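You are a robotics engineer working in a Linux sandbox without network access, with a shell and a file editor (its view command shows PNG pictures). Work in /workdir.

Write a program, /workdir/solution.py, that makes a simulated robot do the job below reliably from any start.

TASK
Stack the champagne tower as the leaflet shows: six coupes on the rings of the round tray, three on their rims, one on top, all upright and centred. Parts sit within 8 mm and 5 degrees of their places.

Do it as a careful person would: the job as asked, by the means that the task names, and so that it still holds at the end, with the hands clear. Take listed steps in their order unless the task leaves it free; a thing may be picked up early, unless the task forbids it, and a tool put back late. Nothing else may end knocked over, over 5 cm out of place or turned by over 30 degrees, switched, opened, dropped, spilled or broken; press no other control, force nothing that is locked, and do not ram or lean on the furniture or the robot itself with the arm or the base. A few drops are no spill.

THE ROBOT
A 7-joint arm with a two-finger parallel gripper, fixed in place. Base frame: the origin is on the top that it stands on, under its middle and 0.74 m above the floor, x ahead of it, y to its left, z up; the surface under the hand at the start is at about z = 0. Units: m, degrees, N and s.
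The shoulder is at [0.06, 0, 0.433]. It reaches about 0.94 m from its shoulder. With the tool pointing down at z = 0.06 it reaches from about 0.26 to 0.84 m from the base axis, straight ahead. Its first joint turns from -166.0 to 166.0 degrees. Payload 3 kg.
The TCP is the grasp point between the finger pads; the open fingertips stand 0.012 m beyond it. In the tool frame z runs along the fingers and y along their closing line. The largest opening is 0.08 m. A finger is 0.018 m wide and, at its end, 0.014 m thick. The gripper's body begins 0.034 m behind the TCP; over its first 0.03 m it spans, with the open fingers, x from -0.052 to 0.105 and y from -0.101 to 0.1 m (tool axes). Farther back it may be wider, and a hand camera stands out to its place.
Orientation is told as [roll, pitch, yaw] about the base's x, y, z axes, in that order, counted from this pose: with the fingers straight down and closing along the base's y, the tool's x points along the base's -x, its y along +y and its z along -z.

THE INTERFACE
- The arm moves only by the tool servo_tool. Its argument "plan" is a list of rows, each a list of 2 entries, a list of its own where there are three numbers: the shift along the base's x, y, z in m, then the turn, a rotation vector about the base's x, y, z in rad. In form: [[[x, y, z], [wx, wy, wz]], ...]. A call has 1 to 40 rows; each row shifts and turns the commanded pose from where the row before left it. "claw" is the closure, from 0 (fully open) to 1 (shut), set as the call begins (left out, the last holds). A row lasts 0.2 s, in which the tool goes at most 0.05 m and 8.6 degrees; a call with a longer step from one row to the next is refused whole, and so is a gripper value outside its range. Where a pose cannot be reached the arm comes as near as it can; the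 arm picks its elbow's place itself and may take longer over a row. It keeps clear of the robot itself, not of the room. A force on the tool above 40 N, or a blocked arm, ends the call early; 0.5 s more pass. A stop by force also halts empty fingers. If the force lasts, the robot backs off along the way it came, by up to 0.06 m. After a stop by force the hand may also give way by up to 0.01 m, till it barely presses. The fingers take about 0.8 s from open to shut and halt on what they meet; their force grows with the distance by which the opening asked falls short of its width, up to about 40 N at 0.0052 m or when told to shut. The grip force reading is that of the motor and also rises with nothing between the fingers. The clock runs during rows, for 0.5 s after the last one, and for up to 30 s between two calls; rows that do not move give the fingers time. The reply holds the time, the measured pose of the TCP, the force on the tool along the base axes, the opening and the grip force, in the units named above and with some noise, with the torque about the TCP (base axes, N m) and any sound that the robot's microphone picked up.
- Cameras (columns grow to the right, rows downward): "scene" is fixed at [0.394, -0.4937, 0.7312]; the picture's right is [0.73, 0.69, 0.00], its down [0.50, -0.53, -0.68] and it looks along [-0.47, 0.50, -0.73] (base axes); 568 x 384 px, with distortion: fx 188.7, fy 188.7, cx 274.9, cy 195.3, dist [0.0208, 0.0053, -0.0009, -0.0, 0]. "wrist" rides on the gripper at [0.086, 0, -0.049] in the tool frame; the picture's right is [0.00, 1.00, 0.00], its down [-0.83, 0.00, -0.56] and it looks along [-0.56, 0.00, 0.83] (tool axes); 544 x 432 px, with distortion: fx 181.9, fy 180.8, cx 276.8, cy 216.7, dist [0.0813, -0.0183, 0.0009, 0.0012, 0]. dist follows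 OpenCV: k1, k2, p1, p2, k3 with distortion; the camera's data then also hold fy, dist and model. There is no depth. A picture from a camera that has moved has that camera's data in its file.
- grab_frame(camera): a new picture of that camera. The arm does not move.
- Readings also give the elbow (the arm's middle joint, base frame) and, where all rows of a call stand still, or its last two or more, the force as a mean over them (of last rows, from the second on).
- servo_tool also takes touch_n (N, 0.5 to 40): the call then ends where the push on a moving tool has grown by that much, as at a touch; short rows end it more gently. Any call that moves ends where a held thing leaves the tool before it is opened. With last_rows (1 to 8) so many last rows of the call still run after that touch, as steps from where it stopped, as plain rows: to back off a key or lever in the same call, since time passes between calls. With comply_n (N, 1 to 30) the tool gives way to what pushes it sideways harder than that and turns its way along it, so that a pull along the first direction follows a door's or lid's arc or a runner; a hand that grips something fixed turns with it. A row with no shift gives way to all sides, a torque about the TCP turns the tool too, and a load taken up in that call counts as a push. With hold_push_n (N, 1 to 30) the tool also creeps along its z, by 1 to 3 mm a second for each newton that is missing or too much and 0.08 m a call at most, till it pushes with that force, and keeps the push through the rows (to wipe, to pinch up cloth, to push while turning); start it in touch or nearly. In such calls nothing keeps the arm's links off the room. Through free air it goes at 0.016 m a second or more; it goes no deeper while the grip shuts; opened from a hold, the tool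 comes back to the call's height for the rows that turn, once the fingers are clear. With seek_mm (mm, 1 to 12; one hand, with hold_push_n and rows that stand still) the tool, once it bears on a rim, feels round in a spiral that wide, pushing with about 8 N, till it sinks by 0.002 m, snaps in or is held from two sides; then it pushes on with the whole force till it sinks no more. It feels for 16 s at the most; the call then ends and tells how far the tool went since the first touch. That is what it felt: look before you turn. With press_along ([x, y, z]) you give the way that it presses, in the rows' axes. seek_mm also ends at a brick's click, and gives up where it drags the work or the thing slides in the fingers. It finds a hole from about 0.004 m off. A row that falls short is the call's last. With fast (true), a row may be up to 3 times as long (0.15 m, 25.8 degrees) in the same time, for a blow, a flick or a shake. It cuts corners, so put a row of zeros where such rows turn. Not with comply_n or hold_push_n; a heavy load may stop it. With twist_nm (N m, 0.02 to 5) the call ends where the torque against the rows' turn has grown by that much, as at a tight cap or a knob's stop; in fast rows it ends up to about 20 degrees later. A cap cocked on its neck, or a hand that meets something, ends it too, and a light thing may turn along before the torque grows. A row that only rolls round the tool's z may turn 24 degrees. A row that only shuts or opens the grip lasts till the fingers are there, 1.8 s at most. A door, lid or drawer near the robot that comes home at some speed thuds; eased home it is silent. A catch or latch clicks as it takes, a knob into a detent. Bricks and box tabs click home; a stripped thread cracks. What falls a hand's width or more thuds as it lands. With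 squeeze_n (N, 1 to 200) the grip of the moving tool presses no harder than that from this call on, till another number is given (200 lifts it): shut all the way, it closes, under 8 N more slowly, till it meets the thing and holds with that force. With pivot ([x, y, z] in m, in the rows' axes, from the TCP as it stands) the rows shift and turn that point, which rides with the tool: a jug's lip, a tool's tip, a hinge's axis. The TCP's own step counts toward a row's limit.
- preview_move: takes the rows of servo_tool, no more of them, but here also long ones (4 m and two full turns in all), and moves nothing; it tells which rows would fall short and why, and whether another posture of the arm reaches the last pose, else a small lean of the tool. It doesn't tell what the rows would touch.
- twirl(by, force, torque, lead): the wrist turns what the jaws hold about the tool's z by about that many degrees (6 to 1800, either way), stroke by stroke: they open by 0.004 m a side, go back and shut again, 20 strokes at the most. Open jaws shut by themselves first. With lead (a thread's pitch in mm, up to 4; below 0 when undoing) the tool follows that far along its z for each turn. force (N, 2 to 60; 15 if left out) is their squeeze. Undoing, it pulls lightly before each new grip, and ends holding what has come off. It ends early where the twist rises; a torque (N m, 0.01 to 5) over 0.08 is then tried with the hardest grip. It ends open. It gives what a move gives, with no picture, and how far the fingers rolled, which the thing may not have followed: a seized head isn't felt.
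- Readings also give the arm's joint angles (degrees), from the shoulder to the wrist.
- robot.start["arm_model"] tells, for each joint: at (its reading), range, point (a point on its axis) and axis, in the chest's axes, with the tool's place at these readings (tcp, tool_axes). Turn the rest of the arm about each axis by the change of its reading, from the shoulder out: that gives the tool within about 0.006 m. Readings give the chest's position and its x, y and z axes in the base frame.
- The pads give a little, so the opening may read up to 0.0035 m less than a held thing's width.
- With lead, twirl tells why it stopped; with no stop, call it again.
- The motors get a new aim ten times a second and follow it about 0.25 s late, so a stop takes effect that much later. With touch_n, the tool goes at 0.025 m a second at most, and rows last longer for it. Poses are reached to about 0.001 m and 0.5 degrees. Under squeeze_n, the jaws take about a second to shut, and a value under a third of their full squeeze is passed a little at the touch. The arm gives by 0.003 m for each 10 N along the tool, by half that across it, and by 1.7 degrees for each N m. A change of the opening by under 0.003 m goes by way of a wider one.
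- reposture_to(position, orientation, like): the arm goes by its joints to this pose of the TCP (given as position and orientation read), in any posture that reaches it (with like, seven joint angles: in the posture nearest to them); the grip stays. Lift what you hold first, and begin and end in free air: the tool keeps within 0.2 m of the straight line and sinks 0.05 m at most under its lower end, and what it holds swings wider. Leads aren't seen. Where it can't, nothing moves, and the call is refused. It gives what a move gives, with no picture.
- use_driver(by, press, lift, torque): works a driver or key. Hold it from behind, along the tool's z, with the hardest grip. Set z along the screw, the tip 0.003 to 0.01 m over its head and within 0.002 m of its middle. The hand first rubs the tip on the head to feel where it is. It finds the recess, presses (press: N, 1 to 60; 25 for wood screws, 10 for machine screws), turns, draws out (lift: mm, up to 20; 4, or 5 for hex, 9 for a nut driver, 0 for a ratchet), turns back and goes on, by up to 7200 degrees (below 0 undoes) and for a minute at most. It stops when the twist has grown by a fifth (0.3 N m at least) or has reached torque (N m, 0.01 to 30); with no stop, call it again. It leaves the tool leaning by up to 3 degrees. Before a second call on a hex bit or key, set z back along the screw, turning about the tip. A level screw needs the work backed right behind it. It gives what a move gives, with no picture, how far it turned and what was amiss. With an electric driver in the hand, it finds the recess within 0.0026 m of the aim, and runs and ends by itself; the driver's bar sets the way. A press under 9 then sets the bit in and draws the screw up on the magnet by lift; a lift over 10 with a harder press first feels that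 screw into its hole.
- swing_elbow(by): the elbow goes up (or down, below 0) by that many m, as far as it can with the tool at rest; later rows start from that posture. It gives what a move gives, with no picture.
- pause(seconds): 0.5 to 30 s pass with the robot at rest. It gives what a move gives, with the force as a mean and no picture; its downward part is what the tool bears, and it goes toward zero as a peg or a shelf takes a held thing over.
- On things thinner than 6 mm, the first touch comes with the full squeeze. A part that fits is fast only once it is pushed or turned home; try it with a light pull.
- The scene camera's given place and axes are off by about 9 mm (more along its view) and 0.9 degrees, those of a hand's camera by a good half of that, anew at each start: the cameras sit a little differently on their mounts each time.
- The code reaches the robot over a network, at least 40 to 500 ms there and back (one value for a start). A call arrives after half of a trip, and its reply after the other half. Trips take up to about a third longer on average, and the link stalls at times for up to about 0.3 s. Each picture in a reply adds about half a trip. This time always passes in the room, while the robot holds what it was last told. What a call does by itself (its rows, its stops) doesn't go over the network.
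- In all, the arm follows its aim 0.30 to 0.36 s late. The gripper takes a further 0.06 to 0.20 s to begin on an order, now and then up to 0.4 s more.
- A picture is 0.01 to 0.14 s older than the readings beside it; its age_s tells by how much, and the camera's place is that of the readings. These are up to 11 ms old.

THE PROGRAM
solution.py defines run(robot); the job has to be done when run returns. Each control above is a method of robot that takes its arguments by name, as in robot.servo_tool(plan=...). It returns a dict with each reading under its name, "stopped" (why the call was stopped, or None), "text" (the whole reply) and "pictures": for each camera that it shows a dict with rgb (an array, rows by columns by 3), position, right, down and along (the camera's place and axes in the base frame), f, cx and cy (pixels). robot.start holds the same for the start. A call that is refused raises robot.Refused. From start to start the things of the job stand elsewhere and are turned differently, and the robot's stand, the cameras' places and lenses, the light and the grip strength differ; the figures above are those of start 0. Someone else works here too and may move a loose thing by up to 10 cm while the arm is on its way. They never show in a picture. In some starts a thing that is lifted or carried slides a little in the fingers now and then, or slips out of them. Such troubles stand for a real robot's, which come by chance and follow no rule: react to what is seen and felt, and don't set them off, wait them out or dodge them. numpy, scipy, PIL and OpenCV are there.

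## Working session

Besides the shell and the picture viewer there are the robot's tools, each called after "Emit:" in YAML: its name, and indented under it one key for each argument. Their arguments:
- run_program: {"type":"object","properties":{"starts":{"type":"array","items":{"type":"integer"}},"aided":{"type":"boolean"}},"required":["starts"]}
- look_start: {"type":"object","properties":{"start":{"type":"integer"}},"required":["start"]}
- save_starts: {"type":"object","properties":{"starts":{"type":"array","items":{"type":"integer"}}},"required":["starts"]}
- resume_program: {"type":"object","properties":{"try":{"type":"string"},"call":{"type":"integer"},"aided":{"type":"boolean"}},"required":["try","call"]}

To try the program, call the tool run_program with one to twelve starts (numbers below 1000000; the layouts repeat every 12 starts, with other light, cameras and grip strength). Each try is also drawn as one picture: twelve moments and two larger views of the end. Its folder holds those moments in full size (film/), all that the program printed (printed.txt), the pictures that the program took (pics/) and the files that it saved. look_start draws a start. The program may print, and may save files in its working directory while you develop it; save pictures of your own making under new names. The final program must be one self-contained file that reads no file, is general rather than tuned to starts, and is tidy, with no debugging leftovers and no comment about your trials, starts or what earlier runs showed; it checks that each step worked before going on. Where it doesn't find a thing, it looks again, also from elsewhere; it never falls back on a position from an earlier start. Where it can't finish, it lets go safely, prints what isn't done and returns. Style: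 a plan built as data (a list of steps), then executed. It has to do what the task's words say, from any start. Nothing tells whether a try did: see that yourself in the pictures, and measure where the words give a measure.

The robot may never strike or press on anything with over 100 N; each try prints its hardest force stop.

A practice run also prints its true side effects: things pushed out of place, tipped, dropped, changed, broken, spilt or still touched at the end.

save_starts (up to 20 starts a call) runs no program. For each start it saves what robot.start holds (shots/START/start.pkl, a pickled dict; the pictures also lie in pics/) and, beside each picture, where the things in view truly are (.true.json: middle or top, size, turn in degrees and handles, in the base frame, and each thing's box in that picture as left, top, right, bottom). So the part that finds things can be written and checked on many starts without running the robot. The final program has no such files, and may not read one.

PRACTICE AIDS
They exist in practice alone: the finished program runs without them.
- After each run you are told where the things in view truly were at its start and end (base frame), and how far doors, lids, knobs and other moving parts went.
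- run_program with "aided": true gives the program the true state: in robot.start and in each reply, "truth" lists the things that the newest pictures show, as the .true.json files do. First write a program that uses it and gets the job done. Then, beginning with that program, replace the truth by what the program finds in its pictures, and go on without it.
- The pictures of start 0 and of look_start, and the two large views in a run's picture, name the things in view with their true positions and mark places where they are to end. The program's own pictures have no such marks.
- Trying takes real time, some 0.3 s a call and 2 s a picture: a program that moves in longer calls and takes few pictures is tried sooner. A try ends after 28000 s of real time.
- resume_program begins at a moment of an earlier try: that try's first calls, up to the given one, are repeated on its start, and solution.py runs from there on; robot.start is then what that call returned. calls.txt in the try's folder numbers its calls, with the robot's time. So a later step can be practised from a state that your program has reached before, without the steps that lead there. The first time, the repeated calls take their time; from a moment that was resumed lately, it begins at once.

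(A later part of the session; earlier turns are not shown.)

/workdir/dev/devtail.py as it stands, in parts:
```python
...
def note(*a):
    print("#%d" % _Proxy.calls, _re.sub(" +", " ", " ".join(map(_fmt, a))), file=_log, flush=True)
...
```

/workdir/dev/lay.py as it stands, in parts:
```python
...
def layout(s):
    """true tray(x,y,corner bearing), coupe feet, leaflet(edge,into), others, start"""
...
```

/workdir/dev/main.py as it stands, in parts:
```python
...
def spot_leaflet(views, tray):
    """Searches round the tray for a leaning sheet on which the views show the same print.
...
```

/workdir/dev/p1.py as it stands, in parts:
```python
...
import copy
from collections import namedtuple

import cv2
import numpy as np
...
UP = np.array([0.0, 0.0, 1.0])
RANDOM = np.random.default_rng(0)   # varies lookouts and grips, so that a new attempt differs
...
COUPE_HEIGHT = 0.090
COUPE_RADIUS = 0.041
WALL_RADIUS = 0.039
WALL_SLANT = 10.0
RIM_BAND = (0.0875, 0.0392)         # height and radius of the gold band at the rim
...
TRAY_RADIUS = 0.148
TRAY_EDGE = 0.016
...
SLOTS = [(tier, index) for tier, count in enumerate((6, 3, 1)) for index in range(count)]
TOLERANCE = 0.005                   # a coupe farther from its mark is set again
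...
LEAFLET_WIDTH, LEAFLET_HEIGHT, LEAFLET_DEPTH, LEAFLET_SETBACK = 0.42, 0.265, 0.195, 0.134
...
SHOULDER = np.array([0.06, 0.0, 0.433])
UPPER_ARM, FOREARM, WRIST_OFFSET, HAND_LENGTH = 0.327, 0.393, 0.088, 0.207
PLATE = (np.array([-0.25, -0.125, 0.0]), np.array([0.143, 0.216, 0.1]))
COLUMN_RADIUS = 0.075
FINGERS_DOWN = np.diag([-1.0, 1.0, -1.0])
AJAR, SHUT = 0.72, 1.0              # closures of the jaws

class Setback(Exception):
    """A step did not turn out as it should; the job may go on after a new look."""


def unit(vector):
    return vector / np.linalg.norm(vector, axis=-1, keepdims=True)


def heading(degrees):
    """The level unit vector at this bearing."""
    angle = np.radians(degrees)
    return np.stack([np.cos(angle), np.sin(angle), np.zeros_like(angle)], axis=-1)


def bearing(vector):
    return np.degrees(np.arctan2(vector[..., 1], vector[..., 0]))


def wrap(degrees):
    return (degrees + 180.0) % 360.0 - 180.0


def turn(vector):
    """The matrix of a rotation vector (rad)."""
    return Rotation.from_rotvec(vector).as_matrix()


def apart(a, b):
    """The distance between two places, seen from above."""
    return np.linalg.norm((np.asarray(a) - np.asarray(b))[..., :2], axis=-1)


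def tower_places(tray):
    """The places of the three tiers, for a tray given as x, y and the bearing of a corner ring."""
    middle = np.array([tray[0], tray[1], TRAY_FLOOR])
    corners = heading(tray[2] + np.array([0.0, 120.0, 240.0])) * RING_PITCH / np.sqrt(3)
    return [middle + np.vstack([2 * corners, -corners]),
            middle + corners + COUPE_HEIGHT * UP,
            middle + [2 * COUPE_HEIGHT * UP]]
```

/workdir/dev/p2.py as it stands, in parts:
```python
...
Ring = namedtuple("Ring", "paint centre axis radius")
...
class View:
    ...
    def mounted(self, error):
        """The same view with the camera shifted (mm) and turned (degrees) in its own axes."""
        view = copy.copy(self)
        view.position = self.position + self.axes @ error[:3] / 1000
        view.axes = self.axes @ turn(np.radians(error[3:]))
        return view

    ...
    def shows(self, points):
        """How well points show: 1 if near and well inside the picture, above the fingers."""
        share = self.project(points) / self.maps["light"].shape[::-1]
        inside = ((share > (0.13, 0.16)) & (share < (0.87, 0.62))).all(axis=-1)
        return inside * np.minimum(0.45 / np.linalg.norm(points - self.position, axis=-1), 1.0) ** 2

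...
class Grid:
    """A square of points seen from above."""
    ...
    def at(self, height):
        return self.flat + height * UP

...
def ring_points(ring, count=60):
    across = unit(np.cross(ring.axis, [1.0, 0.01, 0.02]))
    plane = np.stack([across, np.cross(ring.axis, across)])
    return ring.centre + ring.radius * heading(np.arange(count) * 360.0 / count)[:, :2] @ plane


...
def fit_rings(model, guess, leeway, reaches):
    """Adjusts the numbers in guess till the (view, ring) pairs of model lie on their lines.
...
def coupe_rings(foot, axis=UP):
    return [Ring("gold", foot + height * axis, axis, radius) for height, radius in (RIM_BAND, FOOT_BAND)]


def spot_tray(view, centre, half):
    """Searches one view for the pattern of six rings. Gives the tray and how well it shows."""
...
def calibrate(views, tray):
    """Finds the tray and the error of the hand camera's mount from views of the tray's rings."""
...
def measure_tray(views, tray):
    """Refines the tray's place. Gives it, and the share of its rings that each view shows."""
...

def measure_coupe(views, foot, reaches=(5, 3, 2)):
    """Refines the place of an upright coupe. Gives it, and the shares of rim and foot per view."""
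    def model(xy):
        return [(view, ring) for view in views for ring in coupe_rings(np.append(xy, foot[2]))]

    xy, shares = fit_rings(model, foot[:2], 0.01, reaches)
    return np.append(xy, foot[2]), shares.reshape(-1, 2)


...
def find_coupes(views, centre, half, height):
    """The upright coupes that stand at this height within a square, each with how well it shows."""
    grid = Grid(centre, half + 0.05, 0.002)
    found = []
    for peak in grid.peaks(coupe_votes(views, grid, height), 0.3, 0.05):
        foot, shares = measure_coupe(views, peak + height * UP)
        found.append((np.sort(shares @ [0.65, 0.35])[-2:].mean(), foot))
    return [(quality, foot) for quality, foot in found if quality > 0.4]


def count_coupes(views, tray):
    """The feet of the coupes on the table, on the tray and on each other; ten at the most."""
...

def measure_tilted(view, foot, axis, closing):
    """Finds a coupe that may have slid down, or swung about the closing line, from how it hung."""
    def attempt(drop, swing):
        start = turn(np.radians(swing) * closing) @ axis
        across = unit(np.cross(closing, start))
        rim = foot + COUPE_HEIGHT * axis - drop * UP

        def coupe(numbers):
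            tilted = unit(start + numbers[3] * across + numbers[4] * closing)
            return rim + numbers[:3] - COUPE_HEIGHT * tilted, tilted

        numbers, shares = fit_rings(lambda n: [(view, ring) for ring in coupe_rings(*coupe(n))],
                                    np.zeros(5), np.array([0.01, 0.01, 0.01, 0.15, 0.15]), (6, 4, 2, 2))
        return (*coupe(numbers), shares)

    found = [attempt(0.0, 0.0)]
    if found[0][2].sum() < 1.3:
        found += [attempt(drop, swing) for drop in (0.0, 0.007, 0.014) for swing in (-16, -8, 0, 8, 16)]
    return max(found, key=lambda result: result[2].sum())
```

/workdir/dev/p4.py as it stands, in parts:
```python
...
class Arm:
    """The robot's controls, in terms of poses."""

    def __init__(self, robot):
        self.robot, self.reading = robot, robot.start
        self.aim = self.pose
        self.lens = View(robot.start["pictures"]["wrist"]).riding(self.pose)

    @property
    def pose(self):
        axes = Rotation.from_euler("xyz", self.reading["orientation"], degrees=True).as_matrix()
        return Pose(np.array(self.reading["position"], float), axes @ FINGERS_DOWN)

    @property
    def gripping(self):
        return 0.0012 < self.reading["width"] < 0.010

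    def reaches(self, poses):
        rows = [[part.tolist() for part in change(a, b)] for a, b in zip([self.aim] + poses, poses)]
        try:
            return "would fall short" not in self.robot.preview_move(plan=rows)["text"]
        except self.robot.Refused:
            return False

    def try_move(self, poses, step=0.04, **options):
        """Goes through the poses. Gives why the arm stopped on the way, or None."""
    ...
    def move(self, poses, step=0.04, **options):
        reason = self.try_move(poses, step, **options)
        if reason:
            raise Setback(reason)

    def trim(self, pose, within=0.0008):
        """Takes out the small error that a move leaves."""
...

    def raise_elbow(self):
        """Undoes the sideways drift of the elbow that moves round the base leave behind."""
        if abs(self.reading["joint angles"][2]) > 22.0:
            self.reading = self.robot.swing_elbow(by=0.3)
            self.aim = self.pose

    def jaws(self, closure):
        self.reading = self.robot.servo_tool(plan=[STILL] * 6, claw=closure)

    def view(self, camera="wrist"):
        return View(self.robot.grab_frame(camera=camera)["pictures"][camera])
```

```bash
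cd /workdir/dev; mkdir -p old; cp p*.py devtail.py old/; python3 - <<'E'
import re
def sub(f,a,b,cnt=1):
    s=open(f).read(); assert s.count(a)>=1,(f,a); open(f,'w').write(s.replace(a,b) if cnt==0 else s.replace(a,b,cnt))
# ---- p1
sub('p1.py','from collections import namedtuple\n','from collections import namedtuple\nfrom contextlib import suppress\n')
sub('p1.py','''COUPE_RADIUS = 0.041
''','''COUPE_RADIUS = 0.041
FOOT_RADIUS = 0.031
''')
sub('p1.py','''class Setback(Exception):''','''Coupe = namedtuple("Coupe", "foot axis")        # in the base frame, or in the tool's if it is held
Pose = namedtuple("Pose", "position axes")


class Setback(Exception):''')
sub('p1.py','''def tower_places(tray):''','''def lying(foot, direction):
    """A coupe on its side, with its foot on this spot and its bowl at this bearing from there."""
    rise = (COUPE_RADIUS - FOOT_RADIUS) / COUPE_HEIGHT
    return Coupe(foot + FOOT_RADIUS * UP, unit(heading(direction) + rise * UP))


def tower_places(tray):''')
# ---- p2
s=open('p2.py').read()
i=s.index('def measure_tilted')
s=s[:i]+'''def measure_tilted(views, coupe, reaches=(6, 4, 2, 2)):
    """Refines the place and the axis of a coupe. Gives it, and the shares of rim and foot per view."""
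    across = unit(np.cross(coupe.axis, [1.0, 0.01, 0.02]))
    ways = np.stack([across, np.cross(coupe.axis, across)])
    rim = coupe.foot + COUPE_HEIGHT * coupe.axis

    def moved(numbers):
        axis = unit(coupe.axis + numbers[3:] @ ways)
        return Coupe(rim + numbers[:3] - COUPE_HEIGHT * axis, axis)

    numbers, shares = fit_rings(lambda n: [(view, ring) for view in views for ring in coupe_rings(*moved(n))],
                                np.zeros(5), np.array([0.01, 0.01, 0.01, 0.15, 0.15]), reaches)
    return moved(numbers), shares.reshape(-1, 2)


def measure_held(view, coupe, pose):
    """Finds a held coupe that may have slid down, or swung about the closing line, from how it hung."""
    def attempt(drop, swing):
        swung = turn(np.radians(swing) * pose.axes[:, 1])
        foot = pose.position + swung @ (coupe.foot - pose.position) - drop * UP
        return measure_tilted([view], Coupe(foot, swung @ coupe.axis))

    found = [attempt(0.0, 0.0)]
    if found[0][1].sum() < 1.3:
        found += [attempt(drop, swing) for drop in (0.0, 0.007, 0.014) for swing in (-16, -8, 0, 8, 16)]
    return max(found, key=lambda result: result[1].sum())


def find_fallen(views, tray, feet):
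    return []
'''
open('p2.py','w').write(s)
E
cat > p3.py <<'E'

# -------------------------------------------------------------------------------------- planning

Grip = namedtuple("Grip", "held way_out cost")  # the coupe, and the way off it, in the tool's frame
Transfer = namedtuple("Transfer", "source target grip pick_axes put_axes")

HOVER = 0.045                       # the hand looks at a coupe from this far off its grip
LIFT = 0.03
OVER_RIMS = 0.025                   # a carried foot passes this far over what is under it
LOOKOUT_HEIGHT = 0.38


def hand_outline():
    """Points on the fingers, the body, the camera and the wrist, in the tool's frame."""
    def block(xs, ys, zs):
        return np.stack(np.meshgrid(xs, ys, zs), axis=-1).reshape(-1, 3)

    across = np.linspace(-0.1, 0.1, 9)
    wrist = 0.055 * heading(np.arange(0.0, 360.0, 45.0))
    return np.vstack([block([-0.009, 0.009], [-0.026, -0.011, 0.011, 0.026], [0.012]),
                      block([-0.011, 0.011], [-0.034, 0.034], [-0.015]),
                      block([-0.03, 0.03], across, [-0.034, -0.1]),
                      block([-0.052], across, [-0.045]),
                      block([0.067, 0.105], [-0.022, 0.022], [-0.034, -0.07]),
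                      *(wrist - depth * UP for depth in (0.14, 0.2, 0.27, 0.33))])


HAND = hand_outline()


def outline(poses, held=None):
    """For each pose, points on the hand and on the coupe that it holds."""
    points = [HAND]
    if held is not None:
        points += [ring_points(Ring(None, held.foot + height * held.axis, held.axis, radius), 10)
                   for height, radius in ((0.0, FOOT_RADIUS), (0.065, 0.037), (COUPE_HEIGHT, COUPE_RADIUS))]
    return poses.position[:, None] + np.einsum("nij,kj->nki", poses.axes, np.vstack(points))


def raised(pose, height):
    return Pose(pose.position + height * UP, pose.axes)


def drawn_out(pose, grip, distance):
    return Pose(pose.position + pose.axes @ grip.way_out * distance, pose.axes)


def held_in(pose, coupe):
    return Coupe((coupe.foot - pose.position) @ pose.axes, coupe.axis @ pose.axes)


def hanging(pose, held):
    return Coupe(pose.position + pose.axes @ held.foot, pose.axes @ held.axis)


def holding_pose(coupe, held, axes):
    """The tool's pose, as near to these axes as can be, that brings the held coupe to this place."""
    axes = Rotation.align_vectors([coupe.axis], [axes @ held.axis])[0].as_matrix() @ axes
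    return Pose(coupe.foot - axes @ held.foot, axes)


def poses_round(coupe, held):
    """All such poses round the coupe's axis in which the fingers point more or less down."""
    turns = turn(np.radians(np.arange(0.0, 360.0, 7.5))[:, None] * coupe.axis)
    axes = turns @ holding_pose(coupe, held, FINGERS_DOWN).axes
    axes = axes[axes[:, 2, 2] < -0.5]
    return Pose(coupe.foot - axes @ held.foot, axes)


def bite(held):
    """Where the fingers have a held coupe: how far over its foot, and how far from its axis."""
    return np.array([-held.foot @ held.axis, np.linalg.norm(np.cross(held.foot, held.axis))])


def pinch_at(edge, inward, closing, lean):
    """A grip over an edge of an upright coupe at the origin, leaning along that edge (degrees)."""
    cos, sin = np.cos(np.radians(lean)), np.sin(np.radians(lean))
    fingers = cos * inward + sin * np.cross(closing, inward)
    depth = 0.0165 - 0.012 * cos - 0.009 * abs(sin)
    pose = Pose(edge + depth * inward, np.stack([np.cross(closing, fingers), closing, fingers], axis=-1))
    return Grip(held_in(pose, Coupe(np.zeros(3), UP)), -inward @ pose.axes, (lean / 25.0) ** 2)


def wall_grips(leans):
    slant = turn(np.radians([0.0, WALL_SLANT, 0.0]))
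    rim = np.array([WALL_RADIUS, 0.0, COUPE_HEIGHT])
    return [pinch_at(rim, -slant[:, 2], side * slant[:, 0], lean) for side in (1, -1) for lean in leans]


UPRIGHT_GRIPS = wall_grips((0.0, 12.0, 22.0, 32.0))
RIGHTING_GRIPS = [grip._replace(cost=0.0) for grip in wall_grips((-30.0, -37.0, -44.0))]
FOOT_GRIPS = [pinch_at(np.array([FOOT_RADIUS, 0.0, 0.002]), -heading(0.0), side * UP, 0.0) for side in (1, -1)]


def to_polar(pose):
    """Distance from the base, bearing, height, roll, pitch, and the yaw against the bearing."""
    offset = pose.position - SHOULDER
    roll, pitch, yaw = Rotation.from_matrix(pose.axes @ FINGERS_DOWN).as_euler("xyz", degrees=True).T
    twist = wrap(yaw - bearing(offset) - 45.0) + 45.0
    return np.stack([apart(offset, 0), bearing(offset), pose.position[..., 2], roll, pitch, twist], axis=-1)


def from_polar(polar):
    distance, angle, height, roll, pitch, twist = np.asarray(polar, float).T
    position = SHOULDER * [1, 1, 0] + distance[..., None] * heading(angle) + height[..., None] * UP
    angles = np.stack([roll, pitch, twist + angle], axis=-1)
    return Pose(position, Rotation.from_euler("xyz", angles, degrees=True).as_matrix() @ FINGERS_DOWN)


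def beyond(value, limit, scale):
    """A cost that grows from 0 at the limit to 1 one scale past it."""
    return np.maximum((value - limit) / scale, 0.0) ** 2


def strain(poses):
    """The cost of poses that bring the arm's joints near their ends."""
    fingers = poses.axes[..., 2]
    flange = poses.position - HAND_LENGTH * fingers - SHOULDER
    out = unit(flange * [1, 1, 0])
    offset = unit(out - (out * fingers).sum(axis=-1, keepdims=True) * fingers)
    wrist = flange - WRIST_OFFSET * offset
    ahead = (wrist * out).sum(axis=-1)
    span = np.hypot(np.maximum(ahead, 0), wrist[..., 2])
    at_wrist = np.arccos(np.clip((span**2 + FOREARM**2 - UPPER_ARM**2) / (2 * span * FOREARM), -1, 1))
    bend = np.degrees(np.arctan2(ahead, -wrist[..., 2]) - at_wrist
                      - np.arcsin((fingers * out).sum(axis=-1))) + 12.0
    twist = to_polar(poses)[..., 5]
    return (beyond(span, 0.245, -0.02) + beyond(span, 0.67, 0.025) + beyond(bend, 0.0, -15.0)
            + beyond(twist, -85.0, -15.0) + beyond(twist, 175.0, 15.0) + (twist / 180.0) ** 2)


class Table:
    """What is known to stand round the robot."""

    WAYS = heading(np.arange(0.0, 360.0, 15.0))

    def __init__(self):
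        self.tray = self.leaflet = None
        self.feet, self.fallen, self.ever_seen = [], [], []

    def update(self, views):
        self.feet = count_coupes(views, self.tray)
        self.fallen = find_fallen(views, self.tray, self.feet) if len(self.feet) < len(SLOTS) else []
        self.ever_seen += self.feet

    def add(self, coupe):
        if coupe.axis[2] > 0.7:
            self.feet.append(coupe.foot)
        else:
            self.fallen.append(coupe)

    def remove(self, coupe):
        self.feet = [foot for foot in self.feet if foot is not coupe.foot]
        self.fallen = [other for other in self.fallen if other is not coupe]

    def obstacles(self, but=None):
        """The feet of the coupes; a fallen one counts as two that stand at its ends."""
        ends = [(coupe.foot + length * coupe.axis) * [1, 1, 0]
                for coupe in self.fallen if coupe.foot is not but for length in (0.01, 0.08)]
        return [foot for foot in self.feet if foot is not but] + ends

    def mark(self, slot):
        return tower_places(self.tray)[slot[0]][slot[1]]

    def place(self, slot):
        """Where a coupe is set: a hair outside its mark, as the rims all but touch."""
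        mark = self.mark(slot)
        return mark + (0.015, 0.03, 0.0)[slot[0]] * np.append(mark[:2] - self.tray[:2], 0.0)

    def covered(self, foot):
        return any(apart(foot, other) < 2 * COUPE_RADIUS and other[2] > foot[2] + 0.05 for other in self.feet)

    def settled(self, foot, slot):
        """Whether a coupe stands well enough on a mark; one that bears others is left if it may be."""
        return np.linalg.norm(foot - self.mark(slot)) < (1.6 if self.covered(foot) else 1.0) * TOLERANCE

    def open_slots(self):
        """The marks without a coupe: tier by tier, those with a coupe in the way first, then the nearest."""
        slots = [slot for slot in SLOTS if not any(self.settled(foot, slot) for foot in self.feet)]
        return sorted(slots, key=lambda slot: (slot[0], not self.in_the_way(slot), apart(self.mark(slot), SHOULDER)))

    def spare(self):
        return [foot for foot in self.feet if not any(self.settled(foot, slot) for slot in SLOTS)]

    def in_the_way(self, slot):
        return [foot for foot in self.spare() if np.linalg.norm(foot - self.mark(slot)) < 2 * COUPE_RADIUS]

    def clearance(self, points, obstacles):
        """How far points lie from the table, the coupes, the tray, the leaflet and the robot's stand."""
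        height = points[..., 2]
        gaps = [height, np.maximum(PLATE[0] - points, points - PLATE[1]).max(axis=-1),
                apart(points, SHOULDER) - COLUMN_RADIUS]
        gaps += [np.maximum(apart(points, foot) - COUPE_RADIUS, height - foot[2] - COUPE_HEIGHT)
                 for foot in obstacles]
        if self.tray is not None:
            gaps.append(np.maximum(apart(points[..., :2], self.tray[:2]) - TRAY_RADIUS, height - TRAY_EDGE))
        if self.leaflet is not None:
            edge, into = self.leaflet
            depth = (points - edge) @ into
            beside = np.abs((points - edge) @ np.cross(UP, into)) - LEAFLET_WIDTH / 2
            before = 0.9 * (height * LEAFLET_SETBACK / LEAFLET_HEIGHT - depth)
            gaps.append(np.max([beside, before, height - LEAFLET_HEIGHT], axis=0) - 0.012)
            gaps.append(LEAFLET_DEPTH - depth)
        return np.min(gaps, axis=0)

    def overhang(self, points):
        """How far points reach out of the area of the job; other things and walls stand beyond it."""
        if self.tray is None:
            return np.zeros(points.shape[:-1])
        tray = self.WAYS[:, :2] @ self.tray[:2]
        extents = np.max([self.WAYS @ foot + COUPE_RADIUS for foot in self.ever_seen] + [tray + TRAY_RADIUS], axis=0)
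        low, high = extents + 0.04, np.max([extents + 0.01, tray + 0.33, self.WAYS @ SHOULDER + 0.3], axis=0)
        return (points @ self.WAYS.T - np.where(points[..., 2:] < 0.21, low, high)).max(axis=-1)

    def crowding(self, poses, obstacles, held=None):
        """The cost of poses in which the hand or its coupe comes near things or strays outside."""
        points = outline(poses, held)
        gap = self.clearance(points, obstacles).min(axis=1)
        return (beyond(gap, 0.014, -0.005) + beyond(gap, 0.04, -0.04)
                + beyond(self.overhang(points).max(axis=1), 0.0, 0.02))

    def easiest(self, coupe, grip, but, count):
        """The cost and the tool's axes of the easiest ways to have a coupe here, and to rise from there."""
        poses = poses_round(coupe, grip.held)
        lift = HOVER if coupe.foot[2] > 2 * COUPE_HEIGHT else COUPE_HEIGHT + OVER_RIMS
        crowding = [self.crowding(way, self.obstacles(but)) for way in (poses, drawn_out(poses, grip, HOVER))]
        costs = np.maximum(*crowding) + np.maximum(strain(poses), strain(raised(poses, lift)))
        return [(costs[index], poses.axes[index]) for index in np.argsort(costs)[:count]]

    def pairings(self, sources, targets, grips, but):
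        """Ways to bring any of the sources to any of the targets, each with its cost."""
        options = []
        for grip in grips:
            picks = [(cost + 3.0 * apart(source.foot[:2], self.tray[:2]), source, axes)
                     for source in sources for cost, axes in self.easiest(source, grip, source.foot, 2)]
            puts = [(cost, target, axes) for target in targets for cost, axes in self.easiest(target, grip, but, 3)]
            options += [(grip.cost + pick_cost + put_cost, Transfer(source, target, grip, pick_axes, put_axes))
                        for pick_cost, source, pick_axes in picks for put_cost, target, put_axes in puts]
        return options

    def transfers(self, slot):
        """Ways to fill a slot; a coupe that is in its way goes first."""
        place = self.place(slot)
        blocking = min(self.in_the_way(slot), key=lambda foot: apart(foot, place), default=None)
        feet = self.spare() if blocking is None else [blocking]
        sources = [Coupe(foot, UP) for foot in feet if not self.covered(foot)]
        return self.pairings(sources, [Coupe(place, UP)], UPRIGHT_GRIPS, blocking)

    def route(self, start, end, held=None, but=None):
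        """Poses that lead round the base from start to over end, and down to it.

        A coupe is carried low for as long as the way is clear; the empty hand rises first.
        """
        first, last = to_polar(start), to_polar(end)
        shares = np.linspace(0.0, 1.0, 25)
        lowest = max(first[2], last[2])
        levels = [lowest] + [level for level in (0.208, 0.25, 0.3, 0.34, 0.39) if level > lowest]
        obstacles, options = self.obstacles(but), []

        def costs(polar):
            poses = from_polar(polar)
            effort = strain(poses)
            return self.crowding(poses, obstacles, held) + np.maximum(effort - effort[[0, -1]].max(), 0)

        for bulge in (0.0, 0.05, -0.05, 0.11, -0.12, -0.2):
            low = first + shares[:, None] * (last - first)
            low[:, 0] += bulge * np.sin(np.pi * shares)
            low[:, 2] = first[2]
            before = np.maximum.accumulate(costs(low) * (shares > 0)) if held else np.where(shares > 0, np.inf, 0)
            for level in levels:
                high = low + (level - first[2]) * np.eye(6)[2]
                after = np.maximum.accumulate(costs(high)[::-1])[::-1]
                total = np.maximum(before, after) + 20.0 * (level - first[2]) * (1 - 0.7 * shares) + 5.0 * abs(bulge)
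                rise = total.argmin()
                options.append((total[rise], np.vstack([low[:rise + 1], high[rise:]])))
        polar = min(options, key=lambda option: option[0])[1]
        if self.clearance(outline(from_polar(polar[2:]), held), obstacles).min() < 0:
            raise Setback("there is no clear way")
        return [from_polar(row) for row in polar[1:]] + [end]

    def area(self):
        """Points at the height of a rim, wherever a coupe may stand round the tray."""
        points = Grid(self.tray, 0.5, 0.08).at(COUPE_HEIGHT).reshape(-1, 3)
        return points[(apart(points[:, :2], self.tray[:2]) < 0.5) & (self.clearance(points, []) > 0.03)]

    def lookouts(self, lens, targets, count):
        """Poses high over the table, well off the wall, that show the targets from several sides."""
        middle = bearing(np.append(self.tray[:2], 0.0) - SHOULDER) + RANDOM.uniform(-6.0, 6.0)
        polar = np.stack(np.meshgrid(np.linspace(0.33, 0.65, 5), middle + np.arange(-60.0, 61.0, 12.0),
                                     LOOKOUT_HEIGHT, 0.0, (0.0, 12.0, 24.0), np.arange(-60.0, 61.0, 30.0)),
                         axis=-1).reshape(-1, 6)
        poses = from_polar(polar)
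        free = self.crowding(poses, self.feet) + strain(poses) < 0.6
        shown = lens.shows(np.einsum("nki,nij->nkj", targets - poses.position[:, None], poses.axes))
        cameras = poses.position + poses.axes @ lens.position
        wanted, chosen = np.ones(len(targets)), []
        while len(chosen) < count and free.any():
            best = np.argmax(np.where(free, shown @ wanted, -1.0))
            wanted *= 0.25 ** shown[best]
            free &= apart(cameras, cameras[best]) > 0.1
            chosen.append(polar[best])
        return [from_polar(row) for row in sorted(chosen, key=lambda row: row[1])]


def over_tray(tray):
    """Lookouts that keep the hand close over the tray, turned so that the camera's mount shows."""
    offset = np.append(tray[:2], 0.0) - SHOULDER
    out = unit(offset * [1, 1, 0])
    poses = []
    for ahead, aside, pitch, twist in ((-0.15, 0.0, 0, 0), (0.02, 0.14, 18, -50), (0.08, 0.0, 24, 0),
                                       (0.02, -0.14, 18, 50), (-0.05, 0.0, 12, 90)):
        spot = offset + ahead * out + aside * np.cross(UP, out)
        poses.append(from_polar([np.clip(apart(spot, 0), 0.3, 0.66), bearing(spot), LOOKOUT_HEIGHT, 0.0, pitch, twist]))
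    return poses
E
cat t4.py; cat lay.py; cat cam.py | head -30
```

```text
import main,time,sys
from main import *
from lay import layout
main.note=lambda *a:0
np.set_printoptions(precision=2,suppress=True,linewidth=170)
for s in map(int,sys.argv[1:]):
    tray,feet,leaf,oth,st=layout(s)
    if leaf is None: leaf=layout(2)[2]
    T=Table(); T.tray,T.leaflet=tray,leaf; T.update(feet); out=[]; t0=time.time(); cur=over_tray(tray)[-1]; win=np.cross(UP,leaf[1]); mx=-9
    for slot in T.open_slots():
        c,t=T.transfers(slot)[0]
        a=pinch_pose(t.source,t.grip,t.pick_bearing);b=pinch_pose(t.target,t.grip,t.set_bearing)
        w=T.route(cur,raised(a,HOVER))
        r=T.route(raised(a,.03),raised(b,OVER_RIMS),held_in(a,t.source),t.source)
        rows=rows_through([raised(a,.03)]+r[:-1],0.03); assert np.allclose(np.sum(rows,axis=0)[0],r[-2].position-raised(a,.03).position)
        P=Pose(np.array([p.position for p in w+r]),np.array([p.axes for p in w+r])); mx=max(mx,((outline(P)-np.append(tray[:2],0))@win).max())
        out.append('%.1f/%d/%.2f/%d%%/%d'%(c,t.grip.lean*t.grip.side,r[-2].position[2],100*np.mean([p.position[2]<0.13 for p in r]),len(rows)))
        T.feet=T.coupes(t.source)+[t.target]; cur=raised(b,HOVER)
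    print(s,' '.join(out),'win %.2f'%mx,round(time.time()-t0,1))
import pickle,json,glob,numpy as np
def layout(s):
    """true tray(x,y,corner bearing), coupe feet, leaflet(edge,into), others, start"""
    st=pickle.load(open(f'../shots/{s}/start.pkl','rb')); T={}
    for f in glob.glob(f'../shots/{s}/pics/*.true.json'):
        for t in json.load(open(f))['things']: T[tuple(t['centre'])]=t
    for k in (s+12,):
        for f in glob.glob(f'../runs/006_start{k}/snap*.pkl'):
            for t in pickle.load(open(f,'rb'))[0].get('truth',[]):
                if 'coupe' not in t['name']: T[tuple(t['centre'])]=t
    T=list(T.values()); tr=[t for t in T if 'tray' in t['name']][0]
    lf=[t for t in T if t['name']=='leaflet']
    feet=[np.array(t['centre'])*[1,1,0] for t in T if 'coupe' in t['name']]
    if lf:
        a=np.radians(lf[0]['yaw']+90); into=np.array([np.cos(a),np.sin(a),0]); leaf=(np.array(lf[0]['centre'])*[1,1,0]-0.0965*into,into)
    else: leaf=None
    return np.array([*tr['centre'][:2],(tr['yaw']-90)%120]),feet,leaf,[t for t in T if t['name'] not in('leaflet','tower tray','champagne coupe')],st
import numpy as np,cv2,json,pickle
def load(path):
    c=json.load(open(path+'.json')); c['rgb']=cv2.imread(path+'.png')[...,::-1].copy(); return c
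def proj(c,P):
    P=np.asarray(P,float); d=P-np.array(c['position'])
    x=d@np.array(c['right']);y=d@np.array(c['down']);z=d@np.array(c['along'])
    x=x/z;y=y/z;k1,k2,p1,p2,k3=c['dist'];r=x*x+y*y
    g=1+r*(k1+r*(k2+r*k3))
    return np.stack([c['f']*(x*g+2*p1*x*y+p2*(r+2*x*x))+c['cx'],c['fy']*(y*g+p1*(r+2*y*y)+2*p2*x*y)+c['cy']],-1)
def ortho(c,o,ex,ey,w,h,s):
    u,v=np.meshgrid((np.arange(w)-w/2)*s,(np.arange(h)-h/2)*s)
    P=np.array(o)+u[...,None]*np.array(ex)+v[...,None]*np.array(ey)
    q=proj(c,P).astype(np.float32)
    return cv2.remap(c['rgb'],q[...,0],q[...,1],cv2.INTER_CUBIC)
def ray(c,uv):
    K=np.array([[c['f'],0,c['cx']],[0,c['fy'],c['cy']],[0,0,1]])
    n=cv2.undistortPointsIter(np.array(uv,float).reshape(-1,1,2),K,np.array(c['dist'],float),None,None,(3,50,1e-9)).reshape(-1,2)
    d=n[:,:1]*np.array(c['right'])+n[:,1:]*np.array(c['down'])+np.array(c['along'])
    return d/np.linalg.norm(d,axis=1)[:,None]
def tri(obs):
    A=0;b=0
    for c,uv in obs:
        d=ray(c,uv)[0];M=np.eye(3)-np.outer(d,d);A=A+M;b=b+M@np.array(c['position'])
    return np.linalg.solve(A,b)
```

```bash
cd /workdir/dev; python3 - <<'E'
def sub(f,a,b):
    s=open(f).read(); assert s.count(a)==1,(f,a,s.count(a)); open(f,'w').write(s.replace(a,b))
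sub('p3.py','''    def route(self, start''','''    def rescues(self):
        """Ways to stand a fallen coupe up on a free spot, or else to lay it where that can be done."""
        points = Grid(self.tray, 0.5, 0.06).at(0.08).reshape(-1, 3)
        points = points[(self.clearance(points, self.obstacles()) > 0.075) & (self.overhang(points) < -0.07)]
        spots = RANDOM.permutation(points * [1, 1, 0])[:12]
        handy = [lying(spot - 0.045 * heading(angle), angle)
                 for spot in spots for angle in bearing(SHOULDER - spot) + np.array([-60.0, 0.0, 60.0])]
        handy = [coupe for coupe in handy
                 if any(cost < 1.0 for grip in RIGHTING_GRIPS for cost, _ in self.easiest(coupe, grip, None, 1))]
        options = (self.pairings(self.fallen, [Coupe(spot, UP) for spot in spots], RIGHTING_GRIPS, None)
                   + self.pairings(self.fallen, handy, FOOT_GRIPS, None))
        return [option for option in options if option[0] < 12.0]

    def route(self, start''')
sub('p3.py','''FOOT_GRIPS = [pinch_at(np.array([FOOT_RADIUS, 0.0, 0.002]), -heading(0.0), side * UP, 0.0) for side in (1, -1)]''',
'''FOOT_GRIPS = [pinch_at(np.array([FOOT_RADIUS, 0.0, 0.002]), -heading(0.0), side * UP, 0.0)._replace(cost=3.0)
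              for side in (1, -1)]''')
sub('p4.py','''    def raise_elbow(self):
        """Undoes the sideways drift of the elbow that moves round the base leave behind."""
        if abs(self.reading["joint angles"][2]) > 22.0:
            self.reading = self.robot.swing_elbow(by=0.3)
            self.aim = self.pose
''','''    def raise_elbow(self):
        """Undoes the sideways drift of the elbow that moves round the base leave behind."""
        if self.winding > 22.0:
            self.reading = self.robot.swing_elbow(by=0.3)
            self.aim = self.pose

    def unwind(self):
        """Turns the first and the third joint back against each other; the hand must be in free air."""
        _, _, _, elbow, _, wrist, roll = self.reading["joint angles"]
        like = [float(bearing(self.aim.position - SHOULDER)), 0.0, 0.0, elbow, 0.0, wrist, roll]
        with suppress(self.robot.Refused):
            self.reading = self.robot.reposture_to(position=self.reading["position"],
                                                   orientation=self.reading["orientation"], like=like)
            self.aim = self.pose
        note("unwind", self.reading["joint angles"], self.reading["position"])
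''')
sub('p4.py','''    def reaches(self''','''    @property
    def winding(self):
        """How far the upper arm is turned about itself (degrees)."""
        return abs(self.reading["joint angles"][2])

    def reaches(self''')
E
cat > p5.py <<'E'


# --------------------------------------------------------------------------------------- the job

WOUND = 50.0        # an upper arm that is turned farther than this is unwound (degrees)
SLID = 0.005        # a coupe that has slid farther than this is put back and gripped anew
PATIENCE = 8        # so many rounds may pass without a further coupe on its mark


class Job:
    """The steps of the job, and what is known between them."""

    def __init__(self, robot):
        self.arm, self.table = Arm(robot), Table()
        self.mount = None           # the error of the hand camera's mount
        self.transfer = None        # the move of a coupe that is under way
        self.held = None            # how that coupe hangs in the fingers
        self.fewest_open = len(SLOTS)
        self.idle_rounds = 0

    # Looking round

    def view(self):
        view = self.arm.view()
        return view if self.mount is None else view.mounted(self.mount)

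    def look_from(self, poses):
        views = []
        for pose in poses:
            self.arm.move(self.table.route(self.arm.aim, pose))
            self.arm.raise_elbow()
            if self.arm.winding > WOUND and self.table.tray is not None:
                self.arm.unwind()
            views.append(self.view())
        return views

    def look_at(self, targets, count=4):
        return self.look_from(self.table.lookouts(self.arm.lens, targets, count))

    def search_tray(self):
        """The tray's rough place, from the scene camera or else from a sweep of the hand camera."""
        tray, score = spot_tray(self.arm.view("scene"), np.array([0.3, 0.0]), 0.75)
        for angle in (0.0, -45.0, 45.0, -90.0, 90.0):
            if score > 0.38:
                break
            view, = self.look_from([from_polar([0.3, angle, LOOKOUT_HEIGHT, 0.0, 0.0, 0.0])])
            tray, score = spot_tray(view, SHOULDER + 0.45 * heading(angle), 0.35)
        note("search", tray, score)
        if score <= 0.38:
            raise Setback("the tray is not to be seen")
        return tray

    def find_tray(self):
        """Finds the tray by its rings, from them how the hand camera sits, and the leaflet."""
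        self.mount = None
        views = self.look_from(over_tray(self.search_tray()))
        tray, score = spot_tray(views[2], views[2].position, 0.3)
        tray, mount, shares = calibrate(views, tray)
        note("tray", tray, mount, shares, score)
        if shares.min() < 0.5:
            raise Setback("the tray's rings do not show")
        views = [view.mounted(mount) for view in views]
        self.table.leaflet = spot_leaflet(views, tray)
        note("leaflet", self.table.leaflet)
        if self.table.leaflet is None:
            raise Setback("the leaflet is not to be seen")
        self.mount, self.table.tray = mount, tray
        return views

    def survey(self):
        """Finds the tray and the coupes, and looks from elsewhere as long as some are missing."""
        table = self.table
        if self.mount is not None:
            marks = [table.mark(slot) for slot in (SLOTS[:3] + SLOTS[-1:])]
            views = self.look_at(np.array(table.obstacles() + marks) + COUPE_HEIGHT * UP)
            tray, shares = measure_tray(views, table.tray)
            note("tray again", tray, tray - table.tray, shares)
        if self.mount is None or np.sort(shares)[-2] < 0.25:
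            views = self.find_tray()
        table.update(views)
        for _ in range(2):
            if len(table.feet + table.fallen) < len(SLOTS):
                views += self.look_at(table.area())
                table.update(views)
        note("survey", len(table.feet), table.open_slots(), [min((1000 * (f - table.mark(s)) for f in table.feet), key=np.linalg.norm)[:2].round(1) for s in SLOTS if s not in table.open_slots()])
        if len(table.open_slots()) < self.fewest_open:
            self.fewest_open, self.idle_rounds = len(table.open_slots()), 0

    def inspect(self, slot):
        """Looks the table over again, and makes sure of every tier up to this slot's."""
        self.survey()
        if any(tier <= slot[0] for tier, _ in self.table.open_slots()):
            raise Setback("a coupe of the tower is off its mark")

    # Moving one coupe

    def pick_pose(self, transfer):
        return holding_pose(transfer.source, transfer.grip.held, transfer.pick_axes)

    def put_pose(self):
        return holding_pose(self.transfer.target, self.held, self.transfer.put_axes)

    def in_reach(self, transfer):
        source, target, grip, _, put_axes = transfer
        pick, put = self.pick_pose(transfer), holding_pose(target, grip.held, put_axes)
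        try:
            way = self.table.route(self.arm.aim, drawn_out(pick, grip, HOVER))
            carry = self.table.route(raised(pick, LIFT), raised(put, OVER_RIMS), grip.held, source.foot)
        except Setback:
            return False
        return self.arm.reaches(way[::4] + [way[-1], pick] + carry[::2] + carry[-2:] + [put, drawn_out(put, grip, HOVER)])

    def settle_on(self, options):
        """Takes up the easiest move that is in reach; after rounds without gain it tries others."""
        options.sort(key=lambda option: option[0] + RANDOM.uniform(0.0, 0.4 * self.idle_rounds))
        self.transfer = next((transfer for _, transfer in options[:40] if self.in_reach(transfer)), None)
        note("CHOOSE", *[(n, c, t.source.foot, t.target.foot, t.grip.cost, to_polar(self.pick_pose(t)), to_polar(holding_pose(t.target, t.grip.held, t.put_axes))) for n, (c, t) in enumerate(options) if t is self.transfer], len(options))
        return self.transfer is not None

    def choose(self, slot):
        if self.arm.winding > WOUND:
            self.look_at(np.array([self.table.mark(slot)]), 1)
        if not self.settle_on(self.table.transfers(slot)):
            raise Setback("no coupe for the next place is in reach")

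    def approach(self, slot):
        hover = drawn_out(self.pick_pose(self.transfer), self.transfer.grip, HOVER)
        self.arm.move(self.table.route(self.arm.aim, hover), claw=AJAR)
        self.arm.raise_elbow()

    def sight(self, slot):
        """Measures the coupe from close by, since it may have been moved meanwhile."""
        source = self.transfer.source
        coupe, shares = measure_coupe([self.view()], source, (8, 4, 2))
        note("sight", coupe, coupe.foot - source.foot, shares)
        if shares[0, 0] < 0.4:
            raise Setback("the coupe is no longer where it was")
        self.table.remove(source)
        self.transfer = self.transfer._replace(source=coupe)

    def pinch(self, slot):
        pick = self.pick_pose(self.transfer)
        before = drawn_out(pick, self.transfer.grip, 0.024)
        self.arm.move([before], 0.012)
        self.arm.trim(before)
        self.arm.move([pick], 0.005, touch_n=3.0)
        self.arm.jaws(SHUT)
        note("pinch", self.arm.pose.position - pick.position, self.arm.reading["width"], self.arm.reading["finger_force"], self.arm.reading["ft_force"])
        if not self.arm.gripping:
            raise Setback("the fingers missed the coupe")
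        self.held = held_in(self.arm.pose, self.transfer.source)

    def check_hold(self):
        """Measures how the coupe hangs now; measurements that agree are averaged."""
        if not self.arm.gripping:
            raise Setback("the coupe slipped out")
        view, pose = self.view(), self.arm.pose
        coupe, shares = measure_held(view, hanging(pose, self.held), pose)
        note("hold", coupe.foot + 0.045 * coupe.axis, "tilt", np.degrees(np.arccos(coupe.axis[2])), "slid", 1000 * (bite(held_in(pose, coupe)) - bite(self.transfer.grip.held)), "moved", 1000 * np.linalg.norm(held_in(pose, coupe).foot - self.held.foot), shares, self.arm.reading["width"])
        if shares.sum() < 0.8:
            raise Setback("the coupe does not show in the fingers")
        held = held_in(pose, coupe)
        if np.linalg.norm(held.foot - self.held.foot) < 0.003:
            held = Coupe((held.foot + self.held.foot) / 2, unit(held.axis + self.held.axis))
        self.held = held

    def check_bite(self):
        """Makes sure that the fingers still have enough of the coupe to take it higher."""
        self.check_hold()
        if np.linalg.norm(bite(self.held) - bite(self.transfer.grip.held)) > SLID:
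            raise Setback("the coupe slid in the fingers")

    def lift(self, slot):
        self.arm.move([raised(self.arm.aim, LIFT)], 0.01)
        self.check_bite()

    def way_over_target(self):
        return self.table.route(self.arm.aim, raised(self.put_pose(), OVER_RIMS), self.held)

    def carry(self, slot):
        way = self.way_over_target()[:-1]
        low = [pose for pose in way if pose.position[2] < self.arm.aim.position[2] + 0.001]
        if 0 < len(low) < len(way):
            self.arm.move(low, 0.03)
            self.check_bite()
            way = way[len(low):]
        self.arm.move(way, 0.03)
        self.check_hold()

    def lower(self, slot):
        above = raised(self.put_pose(), 0.04)
        if self.arm.aim.position[2] > above.position[2] + 0.01:
            self.arm.move([Pose(np.append(above.position[:2], self.arm.aim.position[2]), above.axes), above], 0.015)
            self.check_hold()
            self.arm.trim(raised(self.put_pose(), 0.04))
        self.arm.move([raised(self.put_pose(), 0.012)], 0.006, touch_n=3.0)
        self.check_hold()
        self.arm.trim(raised(self.put_pose(), 0.01))

    def set_down(self, slot):
        put = self.put_pose()
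        touched = self.arm.try_move([raised(put, -0.006)], 0.001, touch_n=1.6)
        note("touch", touched and touched[:60], self.arm.pose.position - put.position, self.arm.reading["ft_force"], self.arm.reading["width"])
        if not touched or self.arm.pose.position[2] > put.position[2] + 0.006:
            raise Setback("the coupe does not come to rest at the right height")

    def let_go(self, slot):
        self.arm.jaws(AJAR)
        self.held = None
        self.arm.move([drawn_out(self.arm.aim, self.transfer.grip, HOVER)], 0.01)
        self.arm.raise_elbow()

    def check_stand(self, slot):
        target, self.transfer = self.transfer.target, None
        coupe, shares = measure_coupe([self.view()], target)
        note("stand", target.foot, coupe.foot - target.foot, shares)
        self.table.add(coupe)
        if shares[0, 0] < 0.4 or not self.table.settled(coupe.foot, slot):
            raise Setback("the coupe does not stand on its mark")

    def check_rescue(self, slot):
        self.table.remove(self.transfer.source)
        self.table.add(self.transfer.target)
        self.transfer = None
        self.survey()
        if self.table.fallen:
            raise Setback("a coupe still lies on its side")

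    # After a setback

    def feel_down(self):
        """Lowers the held coupe till it rests on something."""
        lowest = hanging(self.arm.aim, self.held).foot[2]
        self.arm.try_move([raised(self.arm.aim, -lowest - 0.02)], 0.002, touch_n=1.6)

    def free_hand(self, put_back=True):
        """Sets a held coupe down, as a rule where it came from, and draws the fingers out."""
        if self.transfer is None:
            return
        if self.held is not None and self.arm.gripping:
            if put_back:
                self.transfer = self.transfer._replace(target=self.transfer.source, put_axes=self.transfer.pick_axes)
                self.arm.move(self.way_over_target(), 0.02)
                with suppress(Setback):
                    self.check_hold()
                self.arm.try_move([raised(self.put_pose(), 0.012)], 0.004, touch_n=3.0)
            self.feel_down()
        self.let_go(None)
        self.table.add(self.transfer.source)
        self.transfer = None


MOVE_COUPE = [Job.approach, Job.sight, Job.pinch, Job.lift, Job.carry, Job.lower, Job.set_down, Job.let_go]


def build_plan(slots, rescue):
    """The steps that are left: a fallen coupe comes first, and each tier is inspected before the next."""
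    plan = [(step, None) for step in MOVE_COUPE + [Job.check_rescue]] if rescue else []
    for slot, following in zip(slots, slots[1:] + [None]):
        plan += [(step, slot) for step in [Job.choose] + MOVE_COUPE + [Job.check_stand]]
        if following is None or following[0] != slot[0]:
            plan.append((Job.inspect, slot))
    return plan


def run(robot):
    job = Job(robot)
    while job.idle_rounds < PATIENCE:
        try:
            job.free_hand()
            job.survey()
            rescue = bool(job.table.fallen) and job.settle_on(job.table.rescues())
            for step, slot in build_plan(job.table.open_slots(), rescue):
                step(job, slot)
            print("The tower stands.")
            return
        except (Setback, robot.Refused) as reason:
            note("SETBACK", reason, job.arm.reading["position"], job.arm.reading["width"])
            print("Setback:", str(reason)[:80])
            job.idle_rounds += 1
    for put_back in (True, False):
        with suppress(Setback, robot.Refused):
            job.free_hand(put_back)
    missing = SLOTS if job.table.tray is None else job.table.open_slots()
    print("Not done: no coupe stands well at these places (tier, number):", missing)
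E
python3 - <<'E'
import os; os.chdir('/workdir/dev')
def sub(f,a,b):
    s=open(f).read(); assert s.count(a)==1,(f,a,s.count(a)); open(f,'w').write(s.replace(a,b))
sub('p2.py','''def measure_coupe(views, foot, reaches=(5, 3, 2)):
    """Refines the place of an upright coupe. Gives it, and the shares of rim and foot per view."""
    def model(xy):
        return [(view, ring) for view in views for ring in coupe_rings(np.append(xy, foot[2]))]

    xy, shares = fit_rings(model, foot[:2], 0.01, reaches)
    return np.append(xy, foot[2]), shares.reshape(-1, 2)
''','''def measure_coupe(views, coupe, reaches=(5, 3, 2)):
    """Refines the place of a coupe at rest. Gives it, and the shares of rim and foot per view."""
    def moved(numbers):
        return Coupe(coupe.foot + [numbers[0], numbers[1], 0.0], turn(numbers[2] * UP) @ coupe.axis)

    numbers, shares = fit_rings(lambda n: [(view, ring) for view in views for ring in coupe_rings(*moved(n))],
                                np.zeros(3), np.array([0.01, 0.01, 0.15]), reaches)
    return moved(numbers), shares.reshape(-1, 2)
''')
sub('p2.py','''        foot, shares = measure_coupe(views, peak + height * UP)
        found.append((np.sort(shares @ [0.65, 0.35])[-2:].mean(), foot))''','''        coupe, shares = measure_coupe(views, Coupe(peak + height * UP, UP))
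        found.append((np.sort(shares @ [0.65, 0.35])[-2:].mean(), coupe.foot))''')
E
cat >> devtail.py <<'E'
try:
    INJECT
except NameError:
    INJECT = None
if INJECT:
    _lift = Job.lift
    def _lift2(self, slot):
        _lift(self, slot)
        self.lifts = getattr(self, "lifts", 0) + 1
        if slot is not None and self.lifts in INJECT:
            rng = np.random.default_rng(int(abs(self.arm.aim.position[0]) * 1e4))
            a = self.arm.aim
            up = raised(a, 0.02)
            self.arm.move([up, Pose(up.position, turn(np.radians(35) * heading(rng.uniform(0, 360))) @ up.axes)], 0.01)
            note("INJECT drop")
            self.arm.jaws(0.5)
            self.arm.reading = self.arm.robot.pause(seconds=2)
            self.arm.move([raised(a, 0.06)], 0.01)
            raise Setback("injected drop")
    MOVE_COUPE[MOVE_COUPE.index(_lift)] = _lift2
E
cat > mk.sh <<'E'
#!/bin/bash
cd /workdir/dev; cat p1.py p2.py p2b.py p3.py p4.py p5.py > main.py
if [ "$1" = final ]; then python3 strip.py main.py > ../solution.py; else (cat main.py; echo "INJECT = ${1:-None}"; cat devtail.py) > ../solution.py; fi
python3 -c "import ast;ast.parse(open('../solution.py').read())"
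E
./mk.sh
cat > t4.py <<'E'
import main,time,sys
from main import *
from lay import layout
main.note=lambda *a:0
np.set_printoptions(precision=2,suppress=True,linewidth=170)
for s in map(int,sys.argv[1:]):
    tray,feet,leaf,oth,st=layout(s)
    if leaf is None: leaf=layout(2)[2]
    T=Table(); T.tray,T.leaflet=tray,leaf; T.feet=feet; T.ever_seen=list(feet); out=[]; t0=time.time(); cur=over_tray(tray)[-1]; win=np.cross(UP,leaf[1]); mx=-9
    for slot in T.open_slots():
        c,t=min(T.transfers(slot),key=lambda o:o[0])
        a=holding_pose(t.source,t.grip.held,t.pick_axes);b=holding_pose(t.target,t.grip.held,t.put_axes)
        w=T.route(cur,drawn_out(a,t.grip,HOVER))
        r=T.route(raised(a,.03),raised(b,OVER_RIMS),t.grip.held,t.source.foot)
        P=Pose(np.array([p.position for p in w+r]),np.array([p.axes for p in w+r])); mx=max(mx,((outline(P)-np.append(tray[:2],0))@win).max())
        out.append('%.1f/%d/%.2f/%d%%'%(c,round(25*t.grip.cost**.5),r[-2].position[2],100*np.mean([p.position[2]<0.13 for p in r])))
        T.remove(t.source); T.add(t.target); cur=raised(b,HOVER)
    print(s,' '.join(out),'win %.2f'%mx,round(time.time()-t0,1))
E
python3 t4.py 0 1 3
```

```text
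0 6.5/32/0.12/100% 2.0/22/0.21/92% 1.4/12/0.21/69% 0.9/0/0.21/88% 1.1/12/0.21/19% 1.2/0/0.21/34% 2.7/32/0.21/34% 1.2/0/0.25/42% 1.2/0/0.30/30% 1.5/0/0.30/19% win 0.42 5.5
1 0.7/0/0.12/100% 0.7/0/0.21/69% 0.9/0/0.21/80% 1.0/0/0.21/19% 1.1/0/0.21/69% 1.0/0/0.21/23% 1.2/0/0.21/42% 1.4/12/0.25/61% 1.4/0/0.30/34% 4.5/32/0.30/38% win 0.39 5.4
3 0.7/0/0.12/100% 0.7/0/0.21/11% 0.8/0/0.21/69% 0.9/0/0.21/88% 1.0/0/0.21/76% 1.2/0/0.21/42% 1.1/0/0.21/38% 2.1/22/0.25/50% 2.6/22/0.30/53% 2.5/12/0.30/38% win 0.41 5.0
```

```bash
cd /workdir/dev; python3 - <<'E'
def sub(f,a,b):
    s=open(f).read(); assert s.count(a)==1,(f,a,s.count(a)); open(f,'w').write(s.replace(a,b))
sub('p5.py','''            raise Setback("the coupe does not come to rest at the right height")''','''            self.arm.move([raised(self.arm.aim, OVER_RIMS)], 0.01)
            raise Setback("the coupe does not come to rest at the right height")''')
sub('p5.py','-lowest - 0.02)], 0.002,','-lowest - 0.02)], 0.001,')
E
./mk.sh "(1,2,3)"; cat >> ../solution.py <<'E'
_choose = Job.choose
def _choose2(self, slot):
    if getattr(self, "lifts", 0) >= 3:
        self.idle_rounds = 99
        raise Setback("enough")
    _choose(self, slot)
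Job.choose = _choose2
E
```

```text
(no output)
```

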